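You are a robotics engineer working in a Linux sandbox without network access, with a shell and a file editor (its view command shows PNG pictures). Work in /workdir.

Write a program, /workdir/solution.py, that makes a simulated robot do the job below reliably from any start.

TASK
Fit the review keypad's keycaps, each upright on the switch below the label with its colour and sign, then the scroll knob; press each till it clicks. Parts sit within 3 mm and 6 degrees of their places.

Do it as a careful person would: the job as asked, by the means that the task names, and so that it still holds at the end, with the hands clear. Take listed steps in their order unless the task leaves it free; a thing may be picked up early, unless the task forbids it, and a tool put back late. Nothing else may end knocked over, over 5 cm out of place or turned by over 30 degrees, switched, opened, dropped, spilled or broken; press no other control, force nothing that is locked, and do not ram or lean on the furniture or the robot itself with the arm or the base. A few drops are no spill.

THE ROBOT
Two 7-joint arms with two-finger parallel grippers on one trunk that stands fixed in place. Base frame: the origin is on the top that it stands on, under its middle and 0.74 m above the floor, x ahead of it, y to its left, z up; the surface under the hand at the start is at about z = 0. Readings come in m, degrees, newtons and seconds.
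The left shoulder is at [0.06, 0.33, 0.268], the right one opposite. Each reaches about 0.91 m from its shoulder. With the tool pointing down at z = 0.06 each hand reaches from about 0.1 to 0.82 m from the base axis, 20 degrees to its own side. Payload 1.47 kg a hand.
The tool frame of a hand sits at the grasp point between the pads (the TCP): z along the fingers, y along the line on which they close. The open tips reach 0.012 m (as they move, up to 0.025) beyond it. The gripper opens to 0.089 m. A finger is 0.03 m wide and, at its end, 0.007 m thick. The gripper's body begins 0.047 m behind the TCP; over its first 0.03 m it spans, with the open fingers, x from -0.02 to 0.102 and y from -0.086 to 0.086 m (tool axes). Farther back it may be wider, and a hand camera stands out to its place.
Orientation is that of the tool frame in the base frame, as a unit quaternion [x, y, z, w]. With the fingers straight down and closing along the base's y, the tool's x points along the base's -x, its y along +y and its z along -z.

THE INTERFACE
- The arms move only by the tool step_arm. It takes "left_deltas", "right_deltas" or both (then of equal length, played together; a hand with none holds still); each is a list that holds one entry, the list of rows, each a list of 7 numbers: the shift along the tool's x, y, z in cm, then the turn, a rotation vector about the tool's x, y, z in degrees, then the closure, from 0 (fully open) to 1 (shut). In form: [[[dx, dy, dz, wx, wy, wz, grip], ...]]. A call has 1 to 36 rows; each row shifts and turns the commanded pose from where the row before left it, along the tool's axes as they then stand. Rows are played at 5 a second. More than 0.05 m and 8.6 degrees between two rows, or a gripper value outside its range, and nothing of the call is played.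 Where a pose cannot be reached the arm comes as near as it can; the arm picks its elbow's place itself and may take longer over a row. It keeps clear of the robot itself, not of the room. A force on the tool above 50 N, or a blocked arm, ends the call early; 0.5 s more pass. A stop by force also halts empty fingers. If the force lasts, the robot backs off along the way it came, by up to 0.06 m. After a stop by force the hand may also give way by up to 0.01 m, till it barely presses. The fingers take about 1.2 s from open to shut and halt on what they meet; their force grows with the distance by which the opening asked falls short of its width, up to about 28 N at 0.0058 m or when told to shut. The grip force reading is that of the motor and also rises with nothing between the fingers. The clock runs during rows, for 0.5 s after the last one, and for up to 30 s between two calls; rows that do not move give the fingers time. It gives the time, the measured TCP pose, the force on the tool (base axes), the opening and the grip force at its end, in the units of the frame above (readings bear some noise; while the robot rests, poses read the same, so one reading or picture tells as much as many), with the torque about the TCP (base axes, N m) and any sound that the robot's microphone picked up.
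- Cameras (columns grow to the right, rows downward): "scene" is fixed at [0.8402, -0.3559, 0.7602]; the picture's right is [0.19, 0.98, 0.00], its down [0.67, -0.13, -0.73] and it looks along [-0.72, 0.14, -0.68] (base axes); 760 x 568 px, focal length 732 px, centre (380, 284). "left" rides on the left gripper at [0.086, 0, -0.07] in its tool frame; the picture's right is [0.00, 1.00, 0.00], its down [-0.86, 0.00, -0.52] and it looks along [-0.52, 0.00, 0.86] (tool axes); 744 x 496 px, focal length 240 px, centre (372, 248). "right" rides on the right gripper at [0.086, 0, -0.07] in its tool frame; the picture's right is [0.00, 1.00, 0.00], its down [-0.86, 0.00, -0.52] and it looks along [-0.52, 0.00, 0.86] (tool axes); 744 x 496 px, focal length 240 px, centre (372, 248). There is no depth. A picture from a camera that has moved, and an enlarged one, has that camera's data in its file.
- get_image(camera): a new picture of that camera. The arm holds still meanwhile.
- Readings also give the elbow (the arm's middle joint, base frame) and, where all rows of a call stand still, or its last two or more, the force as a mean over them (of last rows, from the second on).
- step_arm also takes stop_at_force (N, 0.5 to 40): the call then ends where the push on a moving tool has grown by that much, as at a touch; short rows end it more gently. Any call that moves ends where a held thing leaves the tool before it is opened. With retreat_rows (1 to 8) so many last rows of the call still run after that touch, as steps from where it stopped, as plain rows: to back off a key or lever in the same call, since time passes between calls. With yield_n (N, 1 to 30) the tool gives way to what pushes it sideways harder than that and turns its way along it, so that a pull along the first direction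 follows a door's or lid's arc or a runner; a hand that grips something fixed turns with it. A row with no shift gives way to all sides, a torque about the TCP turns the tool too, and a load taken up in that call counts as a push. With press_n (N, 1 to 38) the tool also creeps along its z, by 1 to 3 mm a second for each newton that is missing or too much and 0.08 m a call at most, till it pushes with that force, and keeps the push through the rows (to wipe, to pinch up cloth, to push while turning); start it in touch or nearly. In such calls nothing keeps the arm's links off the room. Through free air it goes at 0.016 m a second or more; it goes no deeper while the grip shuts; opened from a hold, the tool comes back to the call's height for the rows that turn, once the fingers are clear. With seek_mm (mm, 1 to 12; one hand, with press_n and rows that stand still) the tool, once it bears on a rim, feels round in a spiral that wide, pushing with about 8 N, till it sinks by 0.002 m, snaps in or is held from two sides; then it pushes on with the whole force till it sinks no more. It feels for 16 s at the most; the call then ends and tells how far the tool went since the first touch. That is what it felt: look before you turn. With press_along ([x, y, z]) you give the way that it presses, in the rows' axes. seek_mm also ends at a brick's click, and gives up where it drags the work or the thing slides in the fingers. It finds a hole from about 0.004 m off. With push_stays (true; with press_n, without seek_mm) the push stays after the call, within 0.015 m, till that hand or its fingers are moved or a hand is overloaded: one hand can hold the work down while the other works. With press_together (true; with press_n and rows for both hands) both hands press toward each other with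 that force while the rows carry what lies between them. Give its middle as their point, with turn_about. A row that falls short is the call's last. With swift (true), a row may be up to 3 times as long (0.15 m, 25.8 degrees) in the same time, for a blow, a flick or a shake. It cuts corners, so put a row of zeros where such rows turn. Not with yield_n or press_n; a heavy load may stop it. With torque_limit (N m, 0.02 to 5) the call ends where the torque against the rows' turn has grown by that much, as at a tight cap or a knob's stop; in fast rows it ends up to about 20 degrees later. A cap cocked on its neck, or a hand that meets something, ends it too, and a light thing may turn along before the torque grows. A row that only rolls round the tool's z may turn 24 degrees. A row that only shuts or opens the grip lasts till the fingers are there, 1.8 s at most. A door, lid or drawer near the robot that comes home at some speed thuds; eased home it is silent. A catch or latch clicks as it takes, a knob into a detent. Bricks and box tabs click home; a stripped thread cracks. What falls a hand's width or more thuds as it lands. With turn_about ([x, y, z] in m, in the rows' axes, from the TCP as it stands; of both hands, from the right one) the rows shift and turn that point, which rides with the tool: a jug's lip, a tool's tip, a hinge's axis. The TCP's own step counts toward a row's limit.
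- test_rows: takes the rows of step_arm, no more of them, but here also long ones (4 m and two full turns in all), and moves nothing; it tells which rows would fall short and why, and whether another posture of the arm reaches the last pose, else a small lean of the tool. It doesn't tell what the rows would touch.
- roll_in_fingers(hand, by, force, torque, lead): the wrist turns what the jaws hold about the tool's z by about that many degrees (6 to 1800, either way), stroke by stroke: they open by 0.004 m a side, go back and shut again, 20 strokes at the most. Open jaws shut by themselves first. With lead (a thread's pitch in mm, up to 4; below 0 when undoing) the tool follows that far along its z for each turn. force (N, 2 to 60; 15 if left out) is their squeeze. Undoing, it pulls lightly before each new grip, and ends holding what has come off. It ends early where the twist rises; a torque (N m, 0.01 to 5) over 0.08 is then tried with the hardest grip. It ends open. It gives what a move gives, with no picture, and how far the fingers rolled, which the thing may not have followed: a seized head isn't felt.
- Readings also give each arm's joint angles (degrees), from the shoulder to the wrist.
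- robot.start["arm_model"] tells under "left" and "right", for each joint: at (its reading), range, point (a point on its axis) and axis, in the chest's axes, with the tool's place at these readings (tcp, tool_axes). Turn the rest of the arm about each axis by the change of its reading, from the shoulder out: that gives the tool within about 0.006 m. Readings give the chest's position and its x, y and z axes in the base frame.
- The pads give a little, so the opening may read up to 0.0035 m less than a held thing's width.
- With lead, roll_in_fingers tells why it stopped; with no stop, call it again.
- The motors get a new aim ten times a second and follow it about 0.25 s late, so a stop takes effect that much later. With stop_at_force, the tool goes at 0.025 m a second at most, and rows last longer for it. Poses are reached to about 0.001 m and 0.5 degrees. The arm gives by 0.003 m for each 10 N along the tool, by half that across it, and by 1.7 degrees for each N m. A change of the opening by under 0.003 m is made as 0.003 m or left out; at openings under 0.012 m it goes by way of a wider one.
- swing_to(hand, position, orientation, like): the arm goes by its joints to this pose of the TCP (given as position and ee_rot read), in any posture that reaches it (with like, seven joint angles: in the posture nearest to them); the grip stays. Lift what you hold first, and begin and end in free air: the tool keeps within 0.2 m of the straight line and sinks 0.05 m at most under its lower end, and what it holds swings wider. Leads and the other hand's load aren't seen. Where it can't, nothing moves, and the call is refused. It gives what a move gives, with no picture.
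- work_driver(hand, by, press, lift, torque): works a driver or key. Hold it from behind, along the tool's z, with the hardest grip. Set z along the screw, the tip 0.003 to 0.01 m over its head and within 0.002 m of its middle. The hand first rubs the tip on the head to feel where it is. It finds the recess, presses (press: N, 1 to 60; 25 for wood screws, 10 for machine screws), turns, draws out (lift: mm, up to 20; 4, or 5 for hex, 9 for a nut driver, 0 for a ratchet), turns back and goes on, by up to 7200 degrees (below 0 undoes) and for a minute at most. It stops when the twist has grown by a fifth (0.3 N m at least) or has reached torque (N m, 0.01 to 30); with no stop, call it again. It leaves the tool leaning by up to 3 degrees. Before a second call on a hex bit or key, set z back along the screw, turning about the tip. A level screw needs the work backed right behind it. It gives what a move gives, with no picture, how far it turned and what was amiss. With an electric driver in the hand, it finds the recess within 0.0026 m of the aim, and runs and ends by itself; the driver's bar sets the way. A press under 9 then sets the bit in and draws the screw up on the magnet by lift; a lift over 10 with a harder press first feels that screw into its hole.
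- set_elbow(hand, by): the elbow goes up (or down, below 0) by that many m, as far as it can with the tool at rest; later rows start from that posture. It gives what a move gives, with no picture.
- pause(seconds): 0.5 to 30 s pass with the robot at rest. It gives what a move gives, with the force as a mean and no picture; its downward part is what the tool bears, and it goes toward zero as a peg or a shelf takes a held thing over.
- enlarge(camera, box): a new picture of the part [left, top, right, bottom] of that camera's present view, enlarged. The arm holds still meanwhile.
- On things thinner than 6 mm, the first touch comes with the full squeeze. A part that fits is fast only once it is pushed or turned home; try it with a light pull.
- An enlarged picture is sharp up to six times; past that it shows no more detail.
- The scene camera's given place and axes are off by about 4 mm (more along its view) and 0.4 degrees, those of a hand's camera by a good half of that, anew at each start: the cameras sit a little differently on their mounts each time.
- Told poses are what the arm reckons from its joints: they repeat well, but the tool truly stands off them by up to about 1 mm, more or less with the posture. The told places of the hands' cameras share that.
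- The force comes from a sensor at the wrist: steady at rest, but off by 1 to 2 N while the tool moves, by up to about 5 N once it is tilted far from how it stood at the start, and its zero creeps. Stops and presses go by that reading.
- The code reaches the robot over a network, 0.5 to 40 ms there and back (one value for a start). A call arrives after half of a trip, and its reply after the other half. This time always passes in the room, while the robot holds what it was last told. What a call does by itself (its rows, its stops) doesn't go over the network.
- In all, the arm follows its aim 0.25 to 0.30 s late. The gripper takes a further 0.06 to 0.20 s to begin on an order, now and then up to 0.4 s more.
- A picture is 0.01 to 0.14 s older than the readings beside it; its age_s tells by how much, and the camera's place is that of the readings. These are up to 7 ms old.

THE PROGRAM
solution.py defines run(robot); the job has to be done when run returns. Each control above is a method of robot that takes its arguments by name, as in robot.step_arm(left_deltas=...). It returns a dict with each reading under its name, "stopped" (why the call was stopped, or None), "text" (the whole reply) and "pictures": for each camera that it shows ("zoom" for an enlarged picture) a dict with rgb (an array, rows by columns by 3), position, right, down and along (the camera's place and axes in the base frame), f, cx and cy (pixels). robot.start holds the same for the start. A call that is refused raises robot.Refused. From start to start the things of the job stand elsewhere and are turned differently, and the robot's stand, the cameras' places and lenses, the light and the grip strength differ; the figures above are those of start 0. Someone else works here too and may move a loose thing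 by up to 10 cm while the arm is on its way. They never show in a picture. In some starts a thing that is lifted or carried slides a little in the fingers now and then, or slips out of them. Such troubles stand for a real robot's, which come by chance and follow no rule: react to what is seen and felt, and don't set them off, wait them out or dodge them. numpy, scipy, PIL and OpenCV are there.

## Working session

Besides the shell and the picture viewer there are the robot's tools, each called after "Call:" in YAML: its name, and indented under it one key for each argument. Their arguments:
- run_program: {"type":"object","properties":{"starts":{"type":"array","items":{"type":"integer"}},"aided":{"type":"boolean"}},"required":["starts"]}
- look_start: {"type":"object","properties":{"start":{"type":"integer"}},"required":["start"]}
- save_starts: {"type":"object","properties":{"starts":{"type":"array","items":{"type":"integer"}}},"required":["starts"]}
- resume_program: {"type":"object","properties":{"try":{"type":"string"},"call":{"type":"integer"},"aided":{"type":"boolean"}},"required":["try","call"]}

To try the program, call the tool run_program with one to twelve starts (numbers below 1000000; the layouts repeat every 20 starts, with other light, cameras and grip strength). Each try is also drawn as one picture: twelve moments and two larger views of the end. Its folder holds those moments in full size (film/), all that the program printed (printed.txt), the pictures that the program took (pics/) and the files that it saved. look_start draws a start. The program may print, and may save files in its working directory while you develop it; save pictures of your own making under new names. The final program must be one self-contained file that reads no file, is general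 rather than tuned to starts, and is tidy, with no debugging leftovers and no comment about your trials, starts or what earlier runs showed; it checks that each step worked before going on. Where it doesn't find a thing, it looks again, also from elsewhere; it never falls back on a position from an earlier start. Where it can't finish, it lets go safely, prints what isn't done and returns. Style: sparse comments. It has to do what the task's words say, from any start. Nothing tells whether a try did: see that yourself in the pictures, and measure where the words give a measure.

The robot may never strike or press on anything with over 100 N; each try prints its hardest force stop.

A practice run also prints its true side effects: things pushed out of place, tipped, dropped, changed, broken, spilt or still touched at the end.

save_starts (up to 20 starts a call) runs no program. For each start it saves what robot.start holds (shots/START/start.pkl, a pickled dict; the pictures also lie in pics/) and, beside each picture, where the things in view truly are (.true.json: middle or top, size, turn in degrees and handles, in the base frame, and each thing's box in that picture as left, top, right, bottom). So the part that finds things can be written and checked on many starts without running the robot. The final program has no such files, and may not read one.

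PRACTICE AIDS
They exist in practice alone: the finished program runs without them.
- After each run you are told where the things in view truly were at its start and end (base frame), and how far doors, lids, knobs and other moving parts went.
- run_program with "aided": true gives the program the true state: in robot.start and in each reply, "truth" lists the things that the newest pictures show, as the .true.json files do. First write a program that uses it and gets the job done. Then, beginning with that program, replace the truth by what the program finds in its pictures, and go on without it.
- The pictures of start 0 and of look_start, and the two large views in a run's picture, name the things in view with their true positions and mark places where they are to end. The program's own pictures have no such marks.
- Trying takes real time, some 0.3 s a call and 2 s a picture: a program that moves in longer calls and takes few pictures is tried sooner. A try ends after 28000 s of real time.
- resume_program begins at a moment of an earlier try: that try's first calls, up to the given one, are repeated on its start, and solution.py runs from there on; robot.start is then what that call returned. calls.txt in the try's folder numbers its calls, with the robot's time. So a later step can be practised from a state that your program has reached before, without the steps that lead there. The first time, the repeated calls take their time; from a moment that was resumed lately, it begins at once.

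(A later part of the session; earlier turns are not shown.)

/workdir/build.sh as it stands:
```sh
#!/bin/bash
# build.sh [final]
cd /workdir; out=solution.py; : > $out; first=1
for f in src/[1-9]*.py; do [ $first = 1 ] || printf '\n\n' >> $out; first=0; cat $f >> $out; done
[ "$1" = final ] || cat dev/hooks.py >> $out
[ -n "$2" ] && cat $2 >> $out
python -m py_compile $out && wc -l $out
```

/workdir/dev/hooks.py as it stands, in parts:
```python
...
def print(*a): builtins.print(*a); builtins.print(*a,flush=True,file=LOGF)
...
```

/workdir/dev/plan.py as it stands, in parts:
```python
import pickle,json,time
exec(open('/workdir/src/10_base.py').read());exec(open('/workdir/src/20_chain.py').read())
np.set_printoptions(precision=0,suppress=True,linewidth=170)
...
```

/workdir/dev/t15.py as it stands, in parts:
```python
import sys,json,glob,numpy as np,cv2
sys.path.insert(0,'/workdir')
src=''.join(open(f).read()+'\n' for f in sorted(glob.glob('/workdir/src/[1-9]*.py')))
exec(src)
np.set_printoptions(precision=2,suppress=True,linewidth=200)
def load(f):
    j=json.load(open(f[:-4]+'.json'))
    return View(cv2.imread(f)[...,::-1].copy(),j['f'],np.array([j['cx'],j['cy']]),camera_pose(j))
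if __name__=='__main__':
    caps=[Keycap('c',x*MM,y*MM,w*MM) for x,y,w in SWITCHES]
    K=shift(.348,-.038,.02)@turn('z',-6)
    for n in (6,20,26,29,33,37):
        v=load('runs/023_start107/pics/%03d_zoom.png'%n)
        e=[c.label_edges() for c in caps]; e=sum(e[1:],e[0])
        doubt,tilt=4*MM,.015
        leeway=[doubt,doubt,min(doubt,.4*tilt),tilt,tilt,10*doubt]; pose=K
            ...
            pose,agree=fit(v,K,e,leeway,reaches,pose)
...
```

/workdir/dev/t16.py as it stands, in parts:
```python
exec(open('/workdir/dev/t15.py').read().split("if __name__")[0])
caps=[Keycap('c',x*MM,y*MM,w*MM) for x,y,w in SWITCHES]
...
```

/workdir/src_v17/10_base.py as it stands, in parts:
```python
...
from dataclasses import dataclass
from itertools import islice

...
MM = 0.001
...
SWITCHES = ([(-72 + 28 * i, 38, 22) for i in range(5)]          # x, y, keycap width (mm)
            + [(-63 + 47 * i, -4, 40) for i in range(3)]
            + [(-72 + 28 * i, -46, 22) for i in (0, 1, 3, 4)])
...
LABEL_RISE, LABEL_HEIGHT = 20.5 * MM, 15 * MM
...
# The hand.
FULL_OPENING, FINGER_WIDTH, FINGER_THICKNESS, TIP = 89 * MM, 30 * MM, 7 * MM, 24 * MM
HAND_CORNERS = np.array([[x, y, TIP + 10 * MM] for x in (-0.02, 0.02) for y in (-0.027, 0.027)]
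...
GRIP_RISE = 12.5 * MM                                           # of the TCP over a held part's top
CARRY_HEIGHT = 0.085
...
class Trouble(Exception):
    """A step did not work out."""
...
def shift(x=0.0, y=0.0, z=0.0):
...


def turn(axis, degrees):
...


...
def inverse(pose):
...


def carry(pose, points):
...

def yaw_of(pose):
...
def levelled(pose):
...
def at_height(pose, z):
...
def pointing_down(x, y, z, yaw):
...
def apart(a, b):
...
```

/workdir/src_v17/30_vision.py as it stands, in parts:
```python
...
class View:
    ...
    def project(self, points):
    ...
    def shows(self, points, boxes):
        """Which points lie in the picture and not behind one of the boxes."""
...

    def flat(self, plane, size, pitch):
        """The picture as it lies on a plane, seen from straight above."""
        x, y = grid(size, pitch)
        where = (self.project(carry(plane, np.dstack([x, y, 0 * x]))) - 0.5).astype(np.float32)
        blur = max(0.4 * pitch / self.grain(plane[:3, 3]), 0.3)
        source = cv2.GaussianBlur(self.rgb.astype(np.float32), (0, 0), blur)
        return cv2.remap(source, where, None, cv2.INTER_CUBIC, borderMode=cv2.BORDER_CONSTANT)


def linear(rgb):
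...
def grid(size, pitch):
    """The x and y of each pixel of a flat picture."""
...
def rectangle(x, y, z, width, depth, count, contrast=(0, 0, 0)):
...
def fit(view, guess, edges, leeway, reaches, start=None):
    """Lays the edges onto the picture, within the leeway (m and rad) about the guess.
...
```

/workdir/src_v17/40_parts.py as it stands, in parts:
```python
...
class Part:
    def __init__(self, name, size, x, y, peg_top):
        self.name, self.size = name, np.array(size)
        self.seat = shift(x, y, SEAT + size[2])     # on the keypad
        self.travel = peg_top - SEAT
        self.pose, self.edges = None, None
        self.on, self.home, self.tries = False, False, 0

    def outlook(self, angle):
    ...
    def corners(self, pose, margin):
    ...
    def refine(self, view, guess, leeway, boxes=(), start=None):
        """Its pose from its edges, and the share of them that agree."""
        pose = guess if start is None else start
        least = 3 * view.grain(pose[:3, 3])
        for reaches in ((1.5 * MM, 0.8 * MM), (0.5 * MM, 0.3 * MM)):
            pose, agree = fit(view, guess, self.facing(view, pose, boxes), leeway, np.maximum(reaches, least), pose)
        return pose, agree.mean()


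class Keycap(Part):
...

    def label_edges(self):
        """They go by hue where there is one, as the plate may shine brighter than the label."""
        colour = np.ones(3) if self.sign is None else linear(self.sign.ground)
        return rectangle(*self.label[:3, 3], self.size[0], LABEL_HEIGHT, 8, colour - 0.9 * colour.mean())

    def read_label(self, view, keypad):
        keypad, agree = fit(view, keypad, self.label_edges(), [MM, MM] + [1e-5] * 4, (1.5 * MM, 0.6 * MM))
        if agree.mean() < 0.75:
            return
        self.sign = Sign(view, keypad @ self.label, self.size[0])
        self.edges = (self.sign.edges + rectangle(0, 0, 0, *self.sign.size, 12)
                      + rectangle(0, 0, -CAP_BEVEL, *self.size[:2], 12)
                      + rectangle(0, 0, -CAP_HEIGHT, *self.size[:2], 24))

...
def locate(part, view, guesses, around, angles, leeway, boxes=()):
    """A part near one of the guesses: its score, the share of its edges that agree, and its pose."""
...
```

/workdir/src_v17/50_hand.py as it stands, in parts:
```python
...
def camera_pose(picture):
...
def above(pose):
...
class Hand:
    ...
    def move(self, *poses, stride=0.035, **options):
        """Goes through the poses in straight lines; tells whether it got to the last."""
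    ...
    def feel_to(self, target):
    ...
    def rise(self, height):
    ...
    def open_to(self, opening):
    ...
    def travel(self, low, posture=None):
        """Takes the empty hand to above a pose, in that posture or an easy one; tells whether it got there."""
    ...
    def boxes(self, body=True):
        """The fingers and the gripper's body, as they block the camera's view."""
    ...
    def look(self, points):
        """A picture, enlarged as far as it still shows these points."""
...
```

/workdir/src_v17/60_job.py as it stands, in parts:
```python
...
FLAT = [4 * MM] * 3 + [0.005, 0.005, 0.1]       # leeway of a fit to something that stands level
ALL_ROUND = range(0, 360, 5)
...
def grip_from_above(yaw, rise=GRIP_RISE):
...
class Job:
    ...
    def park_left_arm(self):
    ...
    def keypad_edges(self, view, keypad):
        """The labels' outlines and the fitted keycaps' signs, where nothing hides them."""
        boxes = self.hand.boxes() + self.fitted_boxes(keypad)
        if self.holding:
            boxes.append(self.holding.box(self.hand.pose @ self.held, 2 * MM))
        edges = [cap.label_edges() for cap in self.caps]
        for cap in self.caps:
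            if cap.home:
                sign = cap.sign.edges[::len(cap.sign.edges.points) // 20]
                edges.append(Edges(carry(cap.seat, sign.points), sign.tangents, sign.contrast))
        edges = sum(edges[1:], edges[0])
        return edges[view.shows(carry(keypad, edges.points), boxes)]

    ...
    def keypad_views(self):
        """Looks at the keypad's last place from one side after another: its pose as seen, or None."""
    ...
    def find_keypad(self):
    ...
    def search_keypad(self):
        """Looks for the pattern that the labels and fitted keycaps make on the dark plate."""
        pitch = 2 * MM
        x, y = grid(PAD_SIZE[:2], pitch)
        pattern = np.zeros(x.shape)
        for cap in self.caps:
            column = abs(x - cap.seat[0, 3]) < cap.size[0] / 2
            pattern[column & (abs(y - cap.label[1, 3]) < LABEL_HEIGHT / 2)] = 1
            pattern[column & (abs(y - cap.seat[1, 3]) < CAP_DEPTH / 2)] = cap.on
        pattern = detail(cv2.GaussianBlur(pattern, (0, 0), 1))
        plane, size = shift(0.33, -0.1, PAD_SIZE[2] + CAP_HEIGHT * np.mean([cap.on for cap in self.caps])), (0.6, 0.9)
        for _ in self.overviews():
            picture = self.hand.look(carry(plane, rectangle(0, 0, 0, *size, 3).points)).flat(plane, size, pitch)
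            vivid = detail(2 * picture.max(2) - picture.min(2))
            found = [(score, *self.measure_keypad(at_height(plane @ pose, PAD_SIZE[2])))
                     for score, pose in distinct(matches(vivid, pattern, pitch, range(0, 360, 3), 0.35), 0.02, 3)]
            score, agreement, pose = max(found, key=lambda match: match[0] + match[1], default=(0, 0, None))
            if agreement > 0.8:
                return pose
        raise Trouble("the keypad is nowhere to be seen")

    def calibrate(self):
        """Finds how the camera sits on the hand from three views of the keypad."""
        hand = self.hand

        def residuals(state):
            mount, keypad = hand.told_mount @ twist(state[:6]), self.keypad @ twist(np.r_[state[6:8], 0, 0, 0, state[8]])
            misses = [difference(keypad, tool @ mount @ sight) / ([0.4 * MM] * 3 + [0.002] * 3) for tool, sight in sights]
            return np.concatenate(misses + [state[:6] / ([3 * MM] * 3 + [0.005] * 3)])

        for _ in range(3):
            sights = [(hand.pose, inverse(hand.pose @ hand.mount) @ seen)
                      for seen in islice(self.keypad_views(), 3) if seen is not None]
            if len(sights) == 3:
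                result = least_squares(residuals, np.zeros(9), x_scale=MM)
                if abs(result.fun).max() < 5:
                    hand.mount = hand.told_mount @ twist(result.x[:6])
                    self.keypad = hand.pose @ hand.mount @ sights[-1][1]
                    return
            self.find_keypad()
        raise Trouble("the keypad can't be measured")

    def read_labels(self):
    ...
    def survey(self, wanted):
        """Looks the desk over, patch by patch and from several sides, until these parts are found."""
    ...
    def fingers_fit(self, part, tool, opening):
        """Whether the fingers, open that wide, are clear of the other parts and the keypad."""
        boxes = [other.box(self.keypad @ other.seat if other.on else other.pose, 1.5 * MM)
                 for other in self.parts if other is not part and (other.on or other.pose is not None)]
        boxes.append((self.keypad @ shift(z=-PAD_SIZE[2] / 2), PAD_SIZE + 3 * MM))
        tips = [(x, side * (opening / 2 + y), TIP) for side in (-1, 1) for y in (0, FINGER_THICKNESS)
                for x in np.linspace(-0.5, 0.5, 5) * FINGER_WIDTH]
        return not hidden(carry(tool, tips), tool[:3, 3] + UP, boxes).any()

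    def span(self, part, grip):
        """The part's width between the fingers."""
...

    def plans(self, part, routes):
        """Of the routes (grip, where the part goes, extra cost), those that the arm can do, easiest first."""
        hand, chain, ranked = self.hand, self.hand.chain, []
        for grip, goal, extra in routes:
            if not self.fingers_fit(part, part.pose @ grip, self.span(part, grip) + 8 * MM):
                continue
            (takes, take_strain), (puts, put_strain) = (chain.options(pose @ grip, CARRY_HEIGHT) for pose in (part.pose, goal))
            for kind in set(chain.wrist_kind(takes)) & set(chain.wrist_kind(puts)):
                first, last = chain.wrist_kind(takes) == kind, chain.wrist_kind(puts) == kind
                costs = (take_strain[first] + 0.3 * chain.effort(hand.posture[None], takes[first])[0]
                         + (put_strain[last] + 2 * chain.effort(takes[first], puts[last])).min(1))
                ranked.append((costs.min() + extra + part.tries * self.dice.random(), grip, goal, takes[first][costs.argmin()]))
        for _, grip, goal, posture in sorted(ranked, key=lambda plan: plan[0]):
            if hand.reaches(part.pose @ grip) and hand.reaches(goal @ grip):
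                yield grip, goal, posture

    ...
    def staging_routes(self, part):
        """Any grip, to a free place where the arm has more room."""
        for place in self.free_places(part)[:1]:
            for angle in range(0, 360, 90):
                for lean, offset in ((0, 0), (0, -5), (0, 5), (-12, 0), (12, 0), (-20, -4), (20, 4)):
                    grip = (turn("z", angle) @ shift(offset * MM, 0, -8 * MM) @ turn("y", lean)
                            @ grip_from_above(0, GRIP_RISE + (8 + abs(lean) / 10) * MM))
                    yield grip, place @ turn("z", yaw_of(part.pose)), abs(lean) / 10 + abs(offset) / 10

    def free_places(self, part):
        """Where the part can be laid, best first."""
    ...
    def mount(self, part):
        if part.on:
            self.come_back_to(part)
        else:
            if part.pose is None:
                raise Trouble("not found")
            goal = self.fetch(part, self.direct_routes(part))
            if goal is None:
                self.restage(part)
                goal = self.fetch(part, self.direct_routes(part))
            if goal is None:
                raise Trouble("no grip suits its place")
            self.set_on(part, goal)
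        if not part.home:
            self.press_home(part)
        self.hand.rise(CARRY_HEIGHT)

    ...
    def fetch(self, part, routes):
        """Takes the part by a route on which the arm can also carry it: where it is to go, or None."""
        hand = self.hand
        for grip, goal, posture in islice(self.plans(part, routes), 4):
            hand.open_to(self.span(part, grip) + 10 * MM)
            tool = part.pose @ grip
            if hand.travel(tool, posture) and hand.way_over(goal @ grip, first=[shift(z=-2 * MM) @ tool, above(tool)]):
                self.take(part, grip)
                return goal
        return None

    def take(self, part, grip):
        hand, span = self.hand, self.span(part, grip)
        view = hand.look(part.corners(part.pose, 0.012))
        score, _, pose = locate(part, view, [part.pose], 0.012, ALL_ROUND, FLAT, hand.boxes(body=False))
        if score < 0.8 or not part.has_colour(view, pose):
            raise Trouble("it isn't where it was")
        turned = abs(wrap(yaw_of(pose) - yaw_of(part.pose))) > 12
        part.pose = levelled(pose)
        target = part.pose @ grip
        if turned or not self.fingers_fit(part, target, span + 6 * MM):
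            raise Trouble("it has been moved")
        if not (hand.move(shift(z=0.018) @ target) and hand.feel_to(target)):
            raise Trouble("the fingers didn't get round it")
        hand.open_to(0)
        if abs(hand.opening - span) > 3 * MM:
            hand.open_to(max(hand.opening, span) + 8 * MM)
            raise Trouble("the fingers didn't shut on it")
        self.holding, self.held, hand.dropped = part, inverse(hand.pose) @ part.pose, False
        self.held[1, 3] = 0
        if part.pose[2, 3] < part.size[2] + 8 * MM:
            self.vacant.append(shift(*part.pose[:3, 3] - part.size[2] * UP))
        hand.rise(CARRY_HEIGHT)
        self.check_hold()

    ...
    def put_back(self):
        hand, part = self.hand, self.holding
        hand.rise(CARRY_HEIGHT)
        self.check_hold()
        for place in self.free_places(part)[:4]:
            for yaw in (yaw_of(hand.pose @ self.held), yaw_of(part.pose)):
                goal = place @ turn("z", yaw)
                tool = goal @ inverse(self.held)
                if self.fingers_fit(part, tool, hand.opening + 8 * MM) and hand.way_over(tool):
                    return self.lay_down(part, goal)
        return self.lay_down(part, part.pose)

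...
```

View /workdir/dev/o.png

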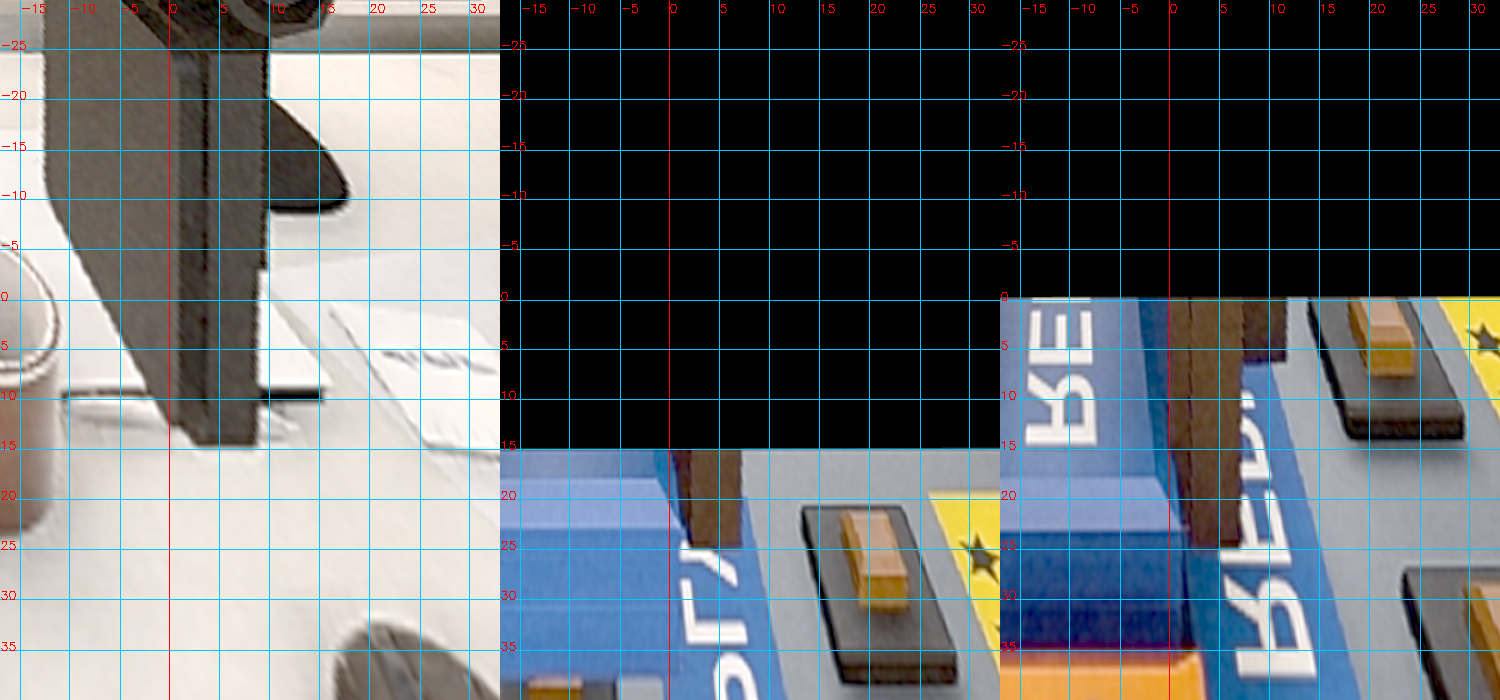

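```bash
cd /workdir && cat > dev/x7.py <<'E'


def run(robot):
    job=Job(robot); hand=job.hand
    job.park_left_arm(); job.find_keypad(); job.calibrate(); job.read_labels(); job.survey(job.parts)
    part=job.caps[7]
    hand.open_to(0)
    grip=grip_from_above(0)
    hand.travel(part.pose@grip)
    for dx,ds in ((0,(6,7,8,9,10,11,12,13,15)),(25,(7,9,11,13))):
        for d in ds:
            hand.move(above(part.pose@grip))
            view=hand.look(part.corners(part.pose,0.012))
            score,_,pose=locate(part,view,[part.pose],0.012,ALL_ROUND,FLAT,hand.boxes(body=False))
            part.pose=levelled(pose)
            t=part.pose@shift(dx*MM,-(11+d)*MM)@grip
            hand.move(shift(z=0.018)@t)
            hand.move(shift(z=-2*MM)@t,stride=3*MM,stop_at_force=2.5)
            print(dx,d,'tip',carry(inverse(part.pose),carry(hand.pose,[0,0,TIP]))*1000,'F',hand.force,bool(hand.stopped),'part',part.pose[:3,3]*1000)
            hand.rise(CARRY_HEIGHT)
    hand.open_to(.032)
    hand.move(pointing_down(.45,-.3,.25,0))
    p=robot.start['pictures']['scene']; c=camera_pose(p)
    hand.move(pointing_down(.45,-.3,.25,0)@turn('y',20))
    v=View(p['rgb'],p['f'],np.array([p['cx'],p['cy']]),c); u=v.project(hand.pose[:3,3]).astype(int)
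    robot.enlarge(camera='scene',box=[int(u[0]-80),int(u[1]-70),int(u[0]+80),int(u[1]+50)])
E
./build.sh dev dev/x7.py
```

```text
1353 solution.py
```

Call:
run_program:
  starts: [0]

```text
start 0: the program ran to its end; ended at 141 s after 107 calls; force stops 0; side effects: none; picture: runs/024_start0/film.png
truly, at the start (base frame, m): review keypad middle [0.196, -0.027, 0.017], turned 169.0 degrees; one-star keycap middle [0.253, -0.178, 0.012], turned -86.0 degrees; two-star keycap middle [0.355, -0.269, 0.012], turned -100.0 degrees; three-star keycap middle [0.301, -0.311, 0.012], turned -2.0 degrees; four-star keycap middle [0.304, -0.223, 0.012], turned -88.0 degrees; five-star keycap middle [0.357, -0.181, 0.012], turned -97.0 degrees; remove keycap middle [0.405, -0.308, 0.012], turned -89.0 degrees; report keycap middle [0.409, -0.188, 0.012], turned -96.0 degrees; reply keycap middle [0.407, -0.248, 0.012], turned -92.0 degrees; up keycap middle [0.251, -0.266, 0.012], turned -92.0 degrees; down keycap middle [0.305, -0.179, 0.012], turned -92.0 degrees; undo keycap middle [0.353, -0.313, 0.012], turned 178.0 degrees; done keycap middle [0.252, -0.222, 0.012], turned -83.0 degrees; scroll knob middle [0.249, -0.31, 0.013], turned -92.0 degrees; mug middle [0.549, -0.04, 0.038], turned -115.0 degrees; right mouse button middle [0.46, 0.089, 0.023], slid to -0.0 (shut 0.0, open 0.001)
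truly, at the end (base frame, m): review keypad middle [0.196, -0.027, 0.017], turned 169.0 degrees; one-star keycap middle [0.26, -0.176, 0.012], turned -86.0 degrees; two-star keycap middle [0.361, -0.267, 0.012], turned -100.0 degrees; three-star keycap middle [0.308, -0.309, 0.012], turned -2.0 degrees; four-star keycap middle [0.31, -0.221, 0.012], turned -88.0 degrees; five-star keycap middle [0.364, -0.179, 0.012], turned -97.0 degrees; remove keycap middle [0.412, -0.306, 0.012], turned -89.0 degrees; report keycap middle [0.415, -0.186, 0.012], turned -96.0 degrees; reply keycap middle [0.416, -0.245, 0.012], turned -92.0 degrees; up keycap middle [0.257, -0.264, 0.012], turned -92.0 degrees; down keycap middle [0.312, -0.177, 0.012], turned -92.0 degrees; undo keycap middle [0.36, -0.311, 0.012], turned 178.0 degrees; done keycap middle [0.258, -0.22, 0.012], turned -83.0 degrees; scroll knob middle [0.256, -0.308, 0.013], turned -92.0 degrees; pen pot middle [0.61, -0.31, 0.049], turned -90.0 degrees; highlighter middle [0.505, -0.19, 0.009], turned -75.0 degrees
truly, parts that move: right mouse button slides from 0 (shut) to 1 (open) mm: -0 at the start, -0 to -0 on the way, -0 at the end; desk fan vanes turns from 0 (shut) to 180 (open) degrees: 0 at the start, 0 to 0 on the way, 0 at the end; left mouse button slides from 0 (shut) to 1 (open) mm: -0 at the start, -0 to -0 on the way, -0 at the end
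0 6 tip [  0.3  -16.25  -3.11] F [ 0.1  0.2 -0.3] True part [ 407.19 -248.61   20.41]
0 7 tip [ -0.88 -17.18  -4.98] F [ 0.1 -0.1 -0.1] True part [ 407.97 -248.51   20.38]
0 8 tip [  0.22 -18.43  -7.84] F [0.  0.1 0.8] True part [ 408.73 -248.38   20.34]
0 9 tip [ -0.33 -20.13  -7.57] F [0.1 0.2 0.4] True part [ 410.   -248.05   20.17]
0 10 tip [ -0.57 -20.48  -7.86] F [0.3 0.1 0.5] True part [ 410.44 -248.01   20.36]
0 11 tip [  0.29 -22.05  -8.46] F [ 0.1  0.  -0.3] True part [ 411.54 -247.83   20.36]
0 12 tip [ -0.29 -21.72  -8.19] F [0.3 0.1 0. ] True part [ 411.99 -247.71   20.19]
0 13 tip [ -0.27 -24.27 -13.65] F [0.3 0.1 0.1] False part [ 413.68 -247.69   20.35]
0 15 tip [  0.65 -26.04 -13.49] F [ 0.2  0.  -0.2] False part [ 413.45 -247.61   20.29]
25 7 tip [ 24.93 -17.5  -10.82] F [0.3 0.1 0.2] True part [ 413.66 -247.61   20.43]
25 9 tip [ 25.18 -19.34 -12.18] F [0.2 0.3 0. ] True part [ 414.26 -247.15   20.28]
25 11 tip [ 24.34 -20.91 -11.51] F [0.2 0.2 0.3] True part [ 414.63 -246.43   20.51]
25 13 tip [ 24.68 -24.2  -13.94] F [-0.1  0.2  0.3] False part [ 415.32 -245.41   20.24]
```

```bash
cd /workdir && nproc && cat > dev/t18.py <<'E'
exec(open('/workdir/dev/t15.py').read().split("if __name__")[0])
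import pickle,time
from multiprocessing import Pool
cv2.setNumThreads(1)
caps=[Keycap('c',x*MM,y*MM,w*MM) for x,y,w in SWITCHES]
def edges(v,pose,kind):
    out=[]
    for c in caps:
        if kind=='ones': k=np.ones(3)*.1
        elif kind=='none': k=np.zeros(3)
        else:
            x,y=grid((c.size[0],LABEL_HEIGHT),2*MM)
            u=np.clip(v.project(carry(pose@c.label,np.c_[x.ravel(),y.ravel(),0*x.ravel()])).astype(int),0,np.array(v.rgb.shape[1::-1])-1)
            col=linear(np.median(v.rgb[u[:,1],u[:,0]],axis=0)); k=col-.9*col.mean()
        out.append(rectangle(*c.label[:3,3],c.size[0],LABEL_HEIGHT,8,k))
    e=sum(out[1:],out[0]); return e[v.shows(carry(pose,e.points),[])]
def meas(v,K,kind,multi,doubt=4*MM,tilt=.015):
    leeway=[doubt,doubt,min(doubt,.4*tilt),tilt,tilt,10*doubt]; best=(0,None)
    for x,y in [(0,0),(1,0),(-1,0),(0,1),(0,-1),(1,1),(-1,1),(1,-1),(-1,-1)][:9 if multi else 1]:
        pose=K@shift(1.5*doubt*x,1.5*doubt*y)
        for reaches in ((max(1.5*doubt,2*MM),2*MM),(MM,.6*MM)):
            pose,agree=fit(v,K,edges(v,pose,kind),leeway,reaches,pose)
        if agree.mean()>best[0]: best=(agree.mean(),pose)
        if best[0]>.8: break
    return best
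cases=[]
T=shift(.348,-.038,.02)@turn('z',-6)
for n in (6,20,26,29,33): cases.append((('107',n),load('runs/023_start107/pics/%03d_zoom.png'%n),T))
for f in sorted(glob.glob('runs/019*/views.pkl')+glob.glob('runs/021*/views.pkl')):
    L=pickle.load(open(f,'rb')); K=[l['keypad'] for l in L if l['stack'][:1]==['survey']][0]
    for i,l in enumerate(L[:8]):
        if i==1 or l['stack'][:1]==['calibrate']: cases.append(((f[14:16],i),View(cv2.imdecode(l['png'],1),l['f'],l['centre'],l['cam']),K))
def one(i):
    name,v,K=cases[i]; rng=np.random.default_rng(i)
    a,ref=meas(v,K,'own',True); ref0=at_height(levelled(ref),.02); out=[]
    offs=[(r*np.cos(t),r*np.sin(t),w) for r,t,w in zip((0,4,7,10,13),rng.uniform(0,7,5),rng.normal(0,.7,5))]
    for kind,multi in (('ones',0),('none',0),('own',0),('ones',1),('own',1)):
        row=[]
        for x,y,w in offs:
            g,p=meas(v,ref0@shift(x*MM,y*MM)@turn('z',w),kind,multi)
            row.append((g,p is not None and apart(p,ref)<1.5*MM))
        out.append(row)
    return a,np.array(out)
with Pool(8) as P: R=P.map(one,range(len(cases)))
print(len(cases),'ref',np.sort([r[0] for r in R])[:10])
A=np.array([r[1] for r in R])
for k,n in enumerate('ones none own ones-multi own-multi'.split()):
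    g,ok=A[:,k,:,0],A[:,k,:,1]>0
    print(n,'good',(ok&(g>.8)).mean(0),'min agree ok',g[ok].min().round(2),'max agree wrong',g[~ok].max().round(2),'wrong>.6',((~ok)&(g>.6)).sum())
print(A[:5,:,0,0])
E
OMP_NUM_THREADS=1 OPENBLAS_NUM_THREADS=1 timeout 570 python dev/t18.py; cat runs/021*/log.txt runs/019*/log.txt | grep "pad #" | awk '{print $NF}' | sort | uniq -c | tr '\n' ' ' | tr -s ' '
```

```text
2
85 ref [0.99 1.   1.   1.   1.   1.   1.   1.   1.   1.  ]
ones good [0.99 0.98 0.33 0.   0.  ] min agree ok 0.77 max agree wrong 0.69 wrong>.6 1
none good [1.   0.79 0.05 0.   0.  ] min agree ok 0.39 max agree wrong 0.71 wrong>.6 38
own good [1.   1.   0.35 0.   0.  ] min agree ok 0.99 max agree wrong 0.52 wrong>.6 0
ones-multi good [0.99 0.99 0.99 0.99 0.51] min agree ok 0.77 max agree wrong 0.69 wrong>.6 1
own-multi good [1.   1.   1.   1.   0.61] min agree ok 0.99 max agree wrong 0.52 wrong>.6 0
[[0.77 1.   1.   0.77 1.  ]
 [1.   1.   1.   1.   1.  ]
 [0.81 0.99 0.99 0.81 0.99]
 [0.95 1.   1.   0.95 1.  ]
 [0.92 1.   1.   0.92 1.  ]]
 4 0.00 3 0.60 2 0.61 1 0.62 1 0.63 1 0.65 1 0.78 3 0.86 1 0.87 2 0.88 3 0.89 3 0.90 4 0.91 17 0.92 10 0.93 8 0.94 16 0.95 39 0.96 44 0.97 47 0.98 86 0.99 279 1.00 cat: 'runs/019*/log.txt': No such file or directory
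```

```bash
cd /workdir && grep -h -B1 -A1 -E "pad #.* 0\.(6|7)[0-9]$" runs/021*/log.txt | cut -c1-130 | head -40; python - <<'E'
import re
def sub(f,a,b):
    s=open(f).read(); assert s.count(a)==1,(f,a,s.count(a)); open(f,'w').write(s.replace(a,b))
sub('src/10_base.py','89 * MM, 30 * MM, 7 * MM, 24 * MM','89 * MM, 30 * MM, 12.5 * MM, 24 * MM')
sub('src/30_vision.py','''    def flat(self, plane, size, pitch):''','''    def colour(self, plane, size):
        """The main colour of a patch of a plane."""
        x, y = grid(size, MM)
        columns, rows = self.project(carry(plane, np.dstack([x, y, 0 * x]))).astype(int).reshape(-1, 2).T
        return np.median(self.rgb[rows.clip(0, len(self.rgb) - 1), columns.clip(0, len(self.rgb[0]) - 1)], axis=0)

    def flat(self, plane, size, pitch):''')
sub('src/40_parts.py','''    def label_edges(self):
        """They go by hue where there is one, as the plate may shine brighter than the label."""
        colour = np.ones(3) if self.sign is None else linear(self.sign.ground)
        return rectangle(*self.label[:3, 3], self.size[0], LABEL_HEIGHT, 8, colour - 0.9 * colour.mean())
''','''    def label_edges(self, view, keypad):
        """They go by hue where there is one, as the plate may shine brighter than the label."""
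        size = (self.size[0], LABEL_HEIGHT)
        colour = linear(view.colour(keypad @ self.label, size) if self.sign is None else self.sign.ground)
        return rectangle(*self.label[:3, 3], *size, 8, colour - 0.9 * colour.mean())
''')
sub('src/40_parts.py','''        keypad, agree = fit(view, keypad, self.label_edges(), [MM, MM] + [1e-5] * 4, (1.5 * MM, 0.6 * MM))
''','''        edges = self.label_edges(view, keypad)
        keypad, agree = fit(view, keypad, edges, [MM, MM] + [1e-5] * 4, (1.5 * MM, 0.6 * MM))
''')
sub('src/40_parts.py','''        self.pose, self.edges = None, None
''','''        self.pose, self.edges = None, None
        self.snag = None                            # the tool pose that the fingers last failed to get to
''')
f='src/60_job.py'
sub(f,'cap.label_edges() for cap','cap.label_edges(view, keypad) for cap')
sub(f,'''        pose = guess
        for reaches in ((max(1.5 * doubt, 2 * MM), 2 * MM), (MM, 0.6 * MM)):
            pose, agree = fit(view, guess, self.keypad_edges(view, pose), leeway, reaches, pose)
        return (agree.mean(), pose) if agree.mean() > 0.6 and agree.sum() > 25 else (0, None)
''','''        best = (0, None)
        for x, y in product((0, -1.5 * doubt, 1.5 * doubt), repeat=2):
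            pose = guess @ shift(x, y)
            for reaches in ((max(1.5 * doubt, 2 * MM), 2 * MM), (MM, 0.6 * MM)):
                pose, agree = fit(view, guess, self.keypad_edges(view, pose), leeway, reaches, pose)
            if agree.mean() > max(best[0], 0.6) and agree.sum() > 25:
                best = (agree.mean(), pose)
            if best[0] > 0.8:
                break
        return best
''')
sub('src/10_base.py','from itertools import islice','from itertools import islice, product')
sub(f,'''            sights = [(hand.pose, inverse(hand.pose @ hand.mount) @ seen)
                      for seen in islice(self.keypad_views(), 3) if seen is not None]
''','''            views = (seen for seen in self.keypad_views() if seen is not None)
            sights = [(hand.pose, inverse(hand.pose @ hand.mount) @ seen) for seen in islice(views, 3)]
''')
sub(f,'''        tips = [(x, side * (opening / 2 + y), TIP) for side in (-1, 1) for y in (0, FINGER_THICKNESS)
                for x in np.linspace(-0.5, 0.5, 5) * FINGER_WIDTH]
''','''        tips = [(x, side * (opening / 2 + y), TIP) for side in (-1, 1) for y in np.linspace(0, FINGER_THICKNESS, 4)
                for x in np.linspace(-0.5, 0.5, 11) * FINGER_WIDTH]
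''')
sub(f,'''    def plans(self, part, routes):''','''    def clear_opening(self, part, grip):
        """The opening with which the fingers get down round the part; 0 if there is none."""
        tool = part.pose @ grip
        if part.snag is not None and apart(tool, part.snag) < 8 * MM and abs(tool[:3, 1] @ part.snag[:3, 1]) > 0.8:
            return 0
        openings = self.span(part, grip) + np.array([10, 5]) * MM
        return next((opening for opening in openings if self.fingers_fit(part, tool, opening)), 0)

    def plans(self, part, routes):''')
sub(f,'''            if not self.fingers_fit(part, part.pose @ grip, self.span(part, grip) + 8 * MM):
''','''            if not self.clear_opening(part, grip):
''')
sub(f,'''        for place in self.free_places(part)[:1]:
            for angle in range(0, 360, 90):
                for lean, offset in ((0, 0), (0, -5), (0, 5), (-12, 0), (12, 0), (-20, -4), (20, 4)):
                    grip = (turn("z", angle) @ shift(offset * MM, 0, -8 * MM) @ turn("y", lean)
                            @ grip_from_above(0, GRIP_RISE + (8 + abs(lean) / 10) * MM))
                    yield grip, place @ turn("z", yaw_of(part.pose)), abs(lean) / 10 + abs(offset) / 10
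''','''        goals = [place @ turn("z", yaw_of(part.pose)) for place in self.free_places(part)]
        for angle in range(0, 360, 90):
            for lean, offset in ((0, 0), (0, -5), (0, 5), (-12, 0), (12, 0), (-20, -4), (20, 4)):
                grip = (turn("z", angle) @ shift(offset * MM, 0, -8 * MM) @ turn("y", lean)
                        @ grip_from_above(0, GRIP_RISE + (8 + abs(lean) / 10) * MM))
                roomy = [goal for goal in goals if self.fingers_fit(part, goal @ grip, self.span(part, grip) + 6 * MM)]
                if roomy:
                    yield grip, roomy[0], abs(lean) / 10 + abs(offset) / 10
''')
sub(f,'''        if goal is None:
            raise Trouble("no grip reaches it")''','''        if goal is None:
            part.snag = None
            raise Trouble("no grip reaches it")''')
sub(f,'''            hand.open_to(self.span(part, grip) + 10 * MM)
''','''            hand.open_to(self.clear_opening(part, grip))
''')
sub(f,'''not self.fingers_fit(part, target, span + 6 * MM):''','''not self.fingers_fit(part, target, hand.opening - 3 * MM):''')
sub(f,'''hand.feel_to(target)):
            raise Trouble("the fingers didn't get round it")''','''hand.feel_to(target)):
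            part.snag = target
            raise Trouble("the fingers didn't get round it")''')
sub(f,'''self.fingers_fit(part, tool, hand.opening + 8 * MM)''','''self.fingers_fit(part, tool, hand.opening + 6 * MM)''')
E
./build.sh
```

```text
[  23|  11]    pad #2 [-0.46 -0.22 -0.77 -0.25  0.05  1.25] 0.92
[  25|  11]    pad #3 [-0.49  0.39 -0.75 -0.3   0.07  1.25] 0.60
[  25|  11] keypad [193.8  -28.02  20.  ] yaw 169.3 tilt [0. 0.]
--
[  25|  11]    pad #2 [-0.75  1.91  1.4  -0.2  -0.03  1.13] 0.92
[  27|  11]    pad #3 [1.43 0.23 1.3  0.18 0.12 1.14] 0.60
[  27|  11] keypad [195.54 -10.31  20.  ] yaw -16.9 tilt [0. 0.]
--
[  25|  11]    pad #2 [ 0.37  3.04  5.01 -0.64  0.45  0.87] 0.92
[  27|  11]    pad #3 [ 0.13 -1.15  5.17  0.61 -0.36  0.87] 0.61
[  27|  11] keypad [211.12 -39.53  20.  ] yaw 0.9 tilt [0. 0.]
--
[  23|  11]    pad #1 [-1.55 -2.48  3.86 -0.03 -0.03  0.16] 0.86
[  25|  11]    pad #2 [1.65 1.53 3.79 0.08 0.07 0.16] 0.78
[  26|  11]    pad #3 None 0.00
--
[  26|  12]    pad #2 [ 0.97  0.23  0.83 -0.26 -0.02  1.7 ] 0.92
[  27|  12]    pad #3 [-1.17 -0.06  0.91 -0.29 -0.06 -1.3 ] 0.63
[  27|  12] keypad [208.33  15.53  20.  ] yaw 160.7 tilt [0. 0.]
--
[  25|  11]    pad #2 [ 0.61  0.28 -4.74  0.25 -0.23 -0.39] 0.92
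[  27|  11]    pad #3 [ 0.61  0.1  -4.61  0.26 -0.25 -0.4 ] 0.61
[  27|  11] keypad [ 309.21 -110.4    20.  ] yaw 167.6 tilt [0. 0.]
--
[  24|  11]    pad #2 [ 1.71 -0.55 -3.19 -0.1  -0.07 -1.5 ] 0.89
[  25|  11]    pad #3 [-0.09  0.91 -3.12 -0.11 -0.01  1.51] 0.65
[  25|  11] keypad [303.28 -36.11  20.  ] yaw -172.5 tilt [0. 0.]
--
[  26|  10]    pad #2 [-0.44 -0.64 -0.37  0.09 -0.23 -1.07] 0.92
[  27|  10]    pad #3 [-0.47 -1.18 -0.18  0.08 -0.34 -1.07] 0.60
[  27|  10] keypad [ 196.4  -119.03   20.  ] yaw -73.1 tilt [0. 0.]
--
[  23|  11]    pad #2 [-1.1  -1.6  -2.83  0.13 -0.02 -0.79] 0.91
[  24|  11]    pad #3 [-1.37 -0.27 -2.73 -0.12  0.1  -0.79] 0.62
[  24|  11] keypad [232.07 -51.8   20.  ] yaw 5.2 tilt [0. 0.]
1354 solution.py
```

```bash
cd /workdir && python - <<'E'
def sub(f,a,b):
    s=open(f).read(); assert s.count(a)==1,(f,a,s.count(a)); open(f,'w').write(s.replace(a,b))
f='src/60_job.py'
sub(f,'''            if agreement > 0.8:
                return pose
''','''            # Till the labels are read, only one of them tells the keypad from itself turned half round.
            if agreement > (0.8 if all(cap.sign for cap in self.caps) else 0.94):
                return pose
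''')
E
./build.sh
```

```text
1355 solution.py
```

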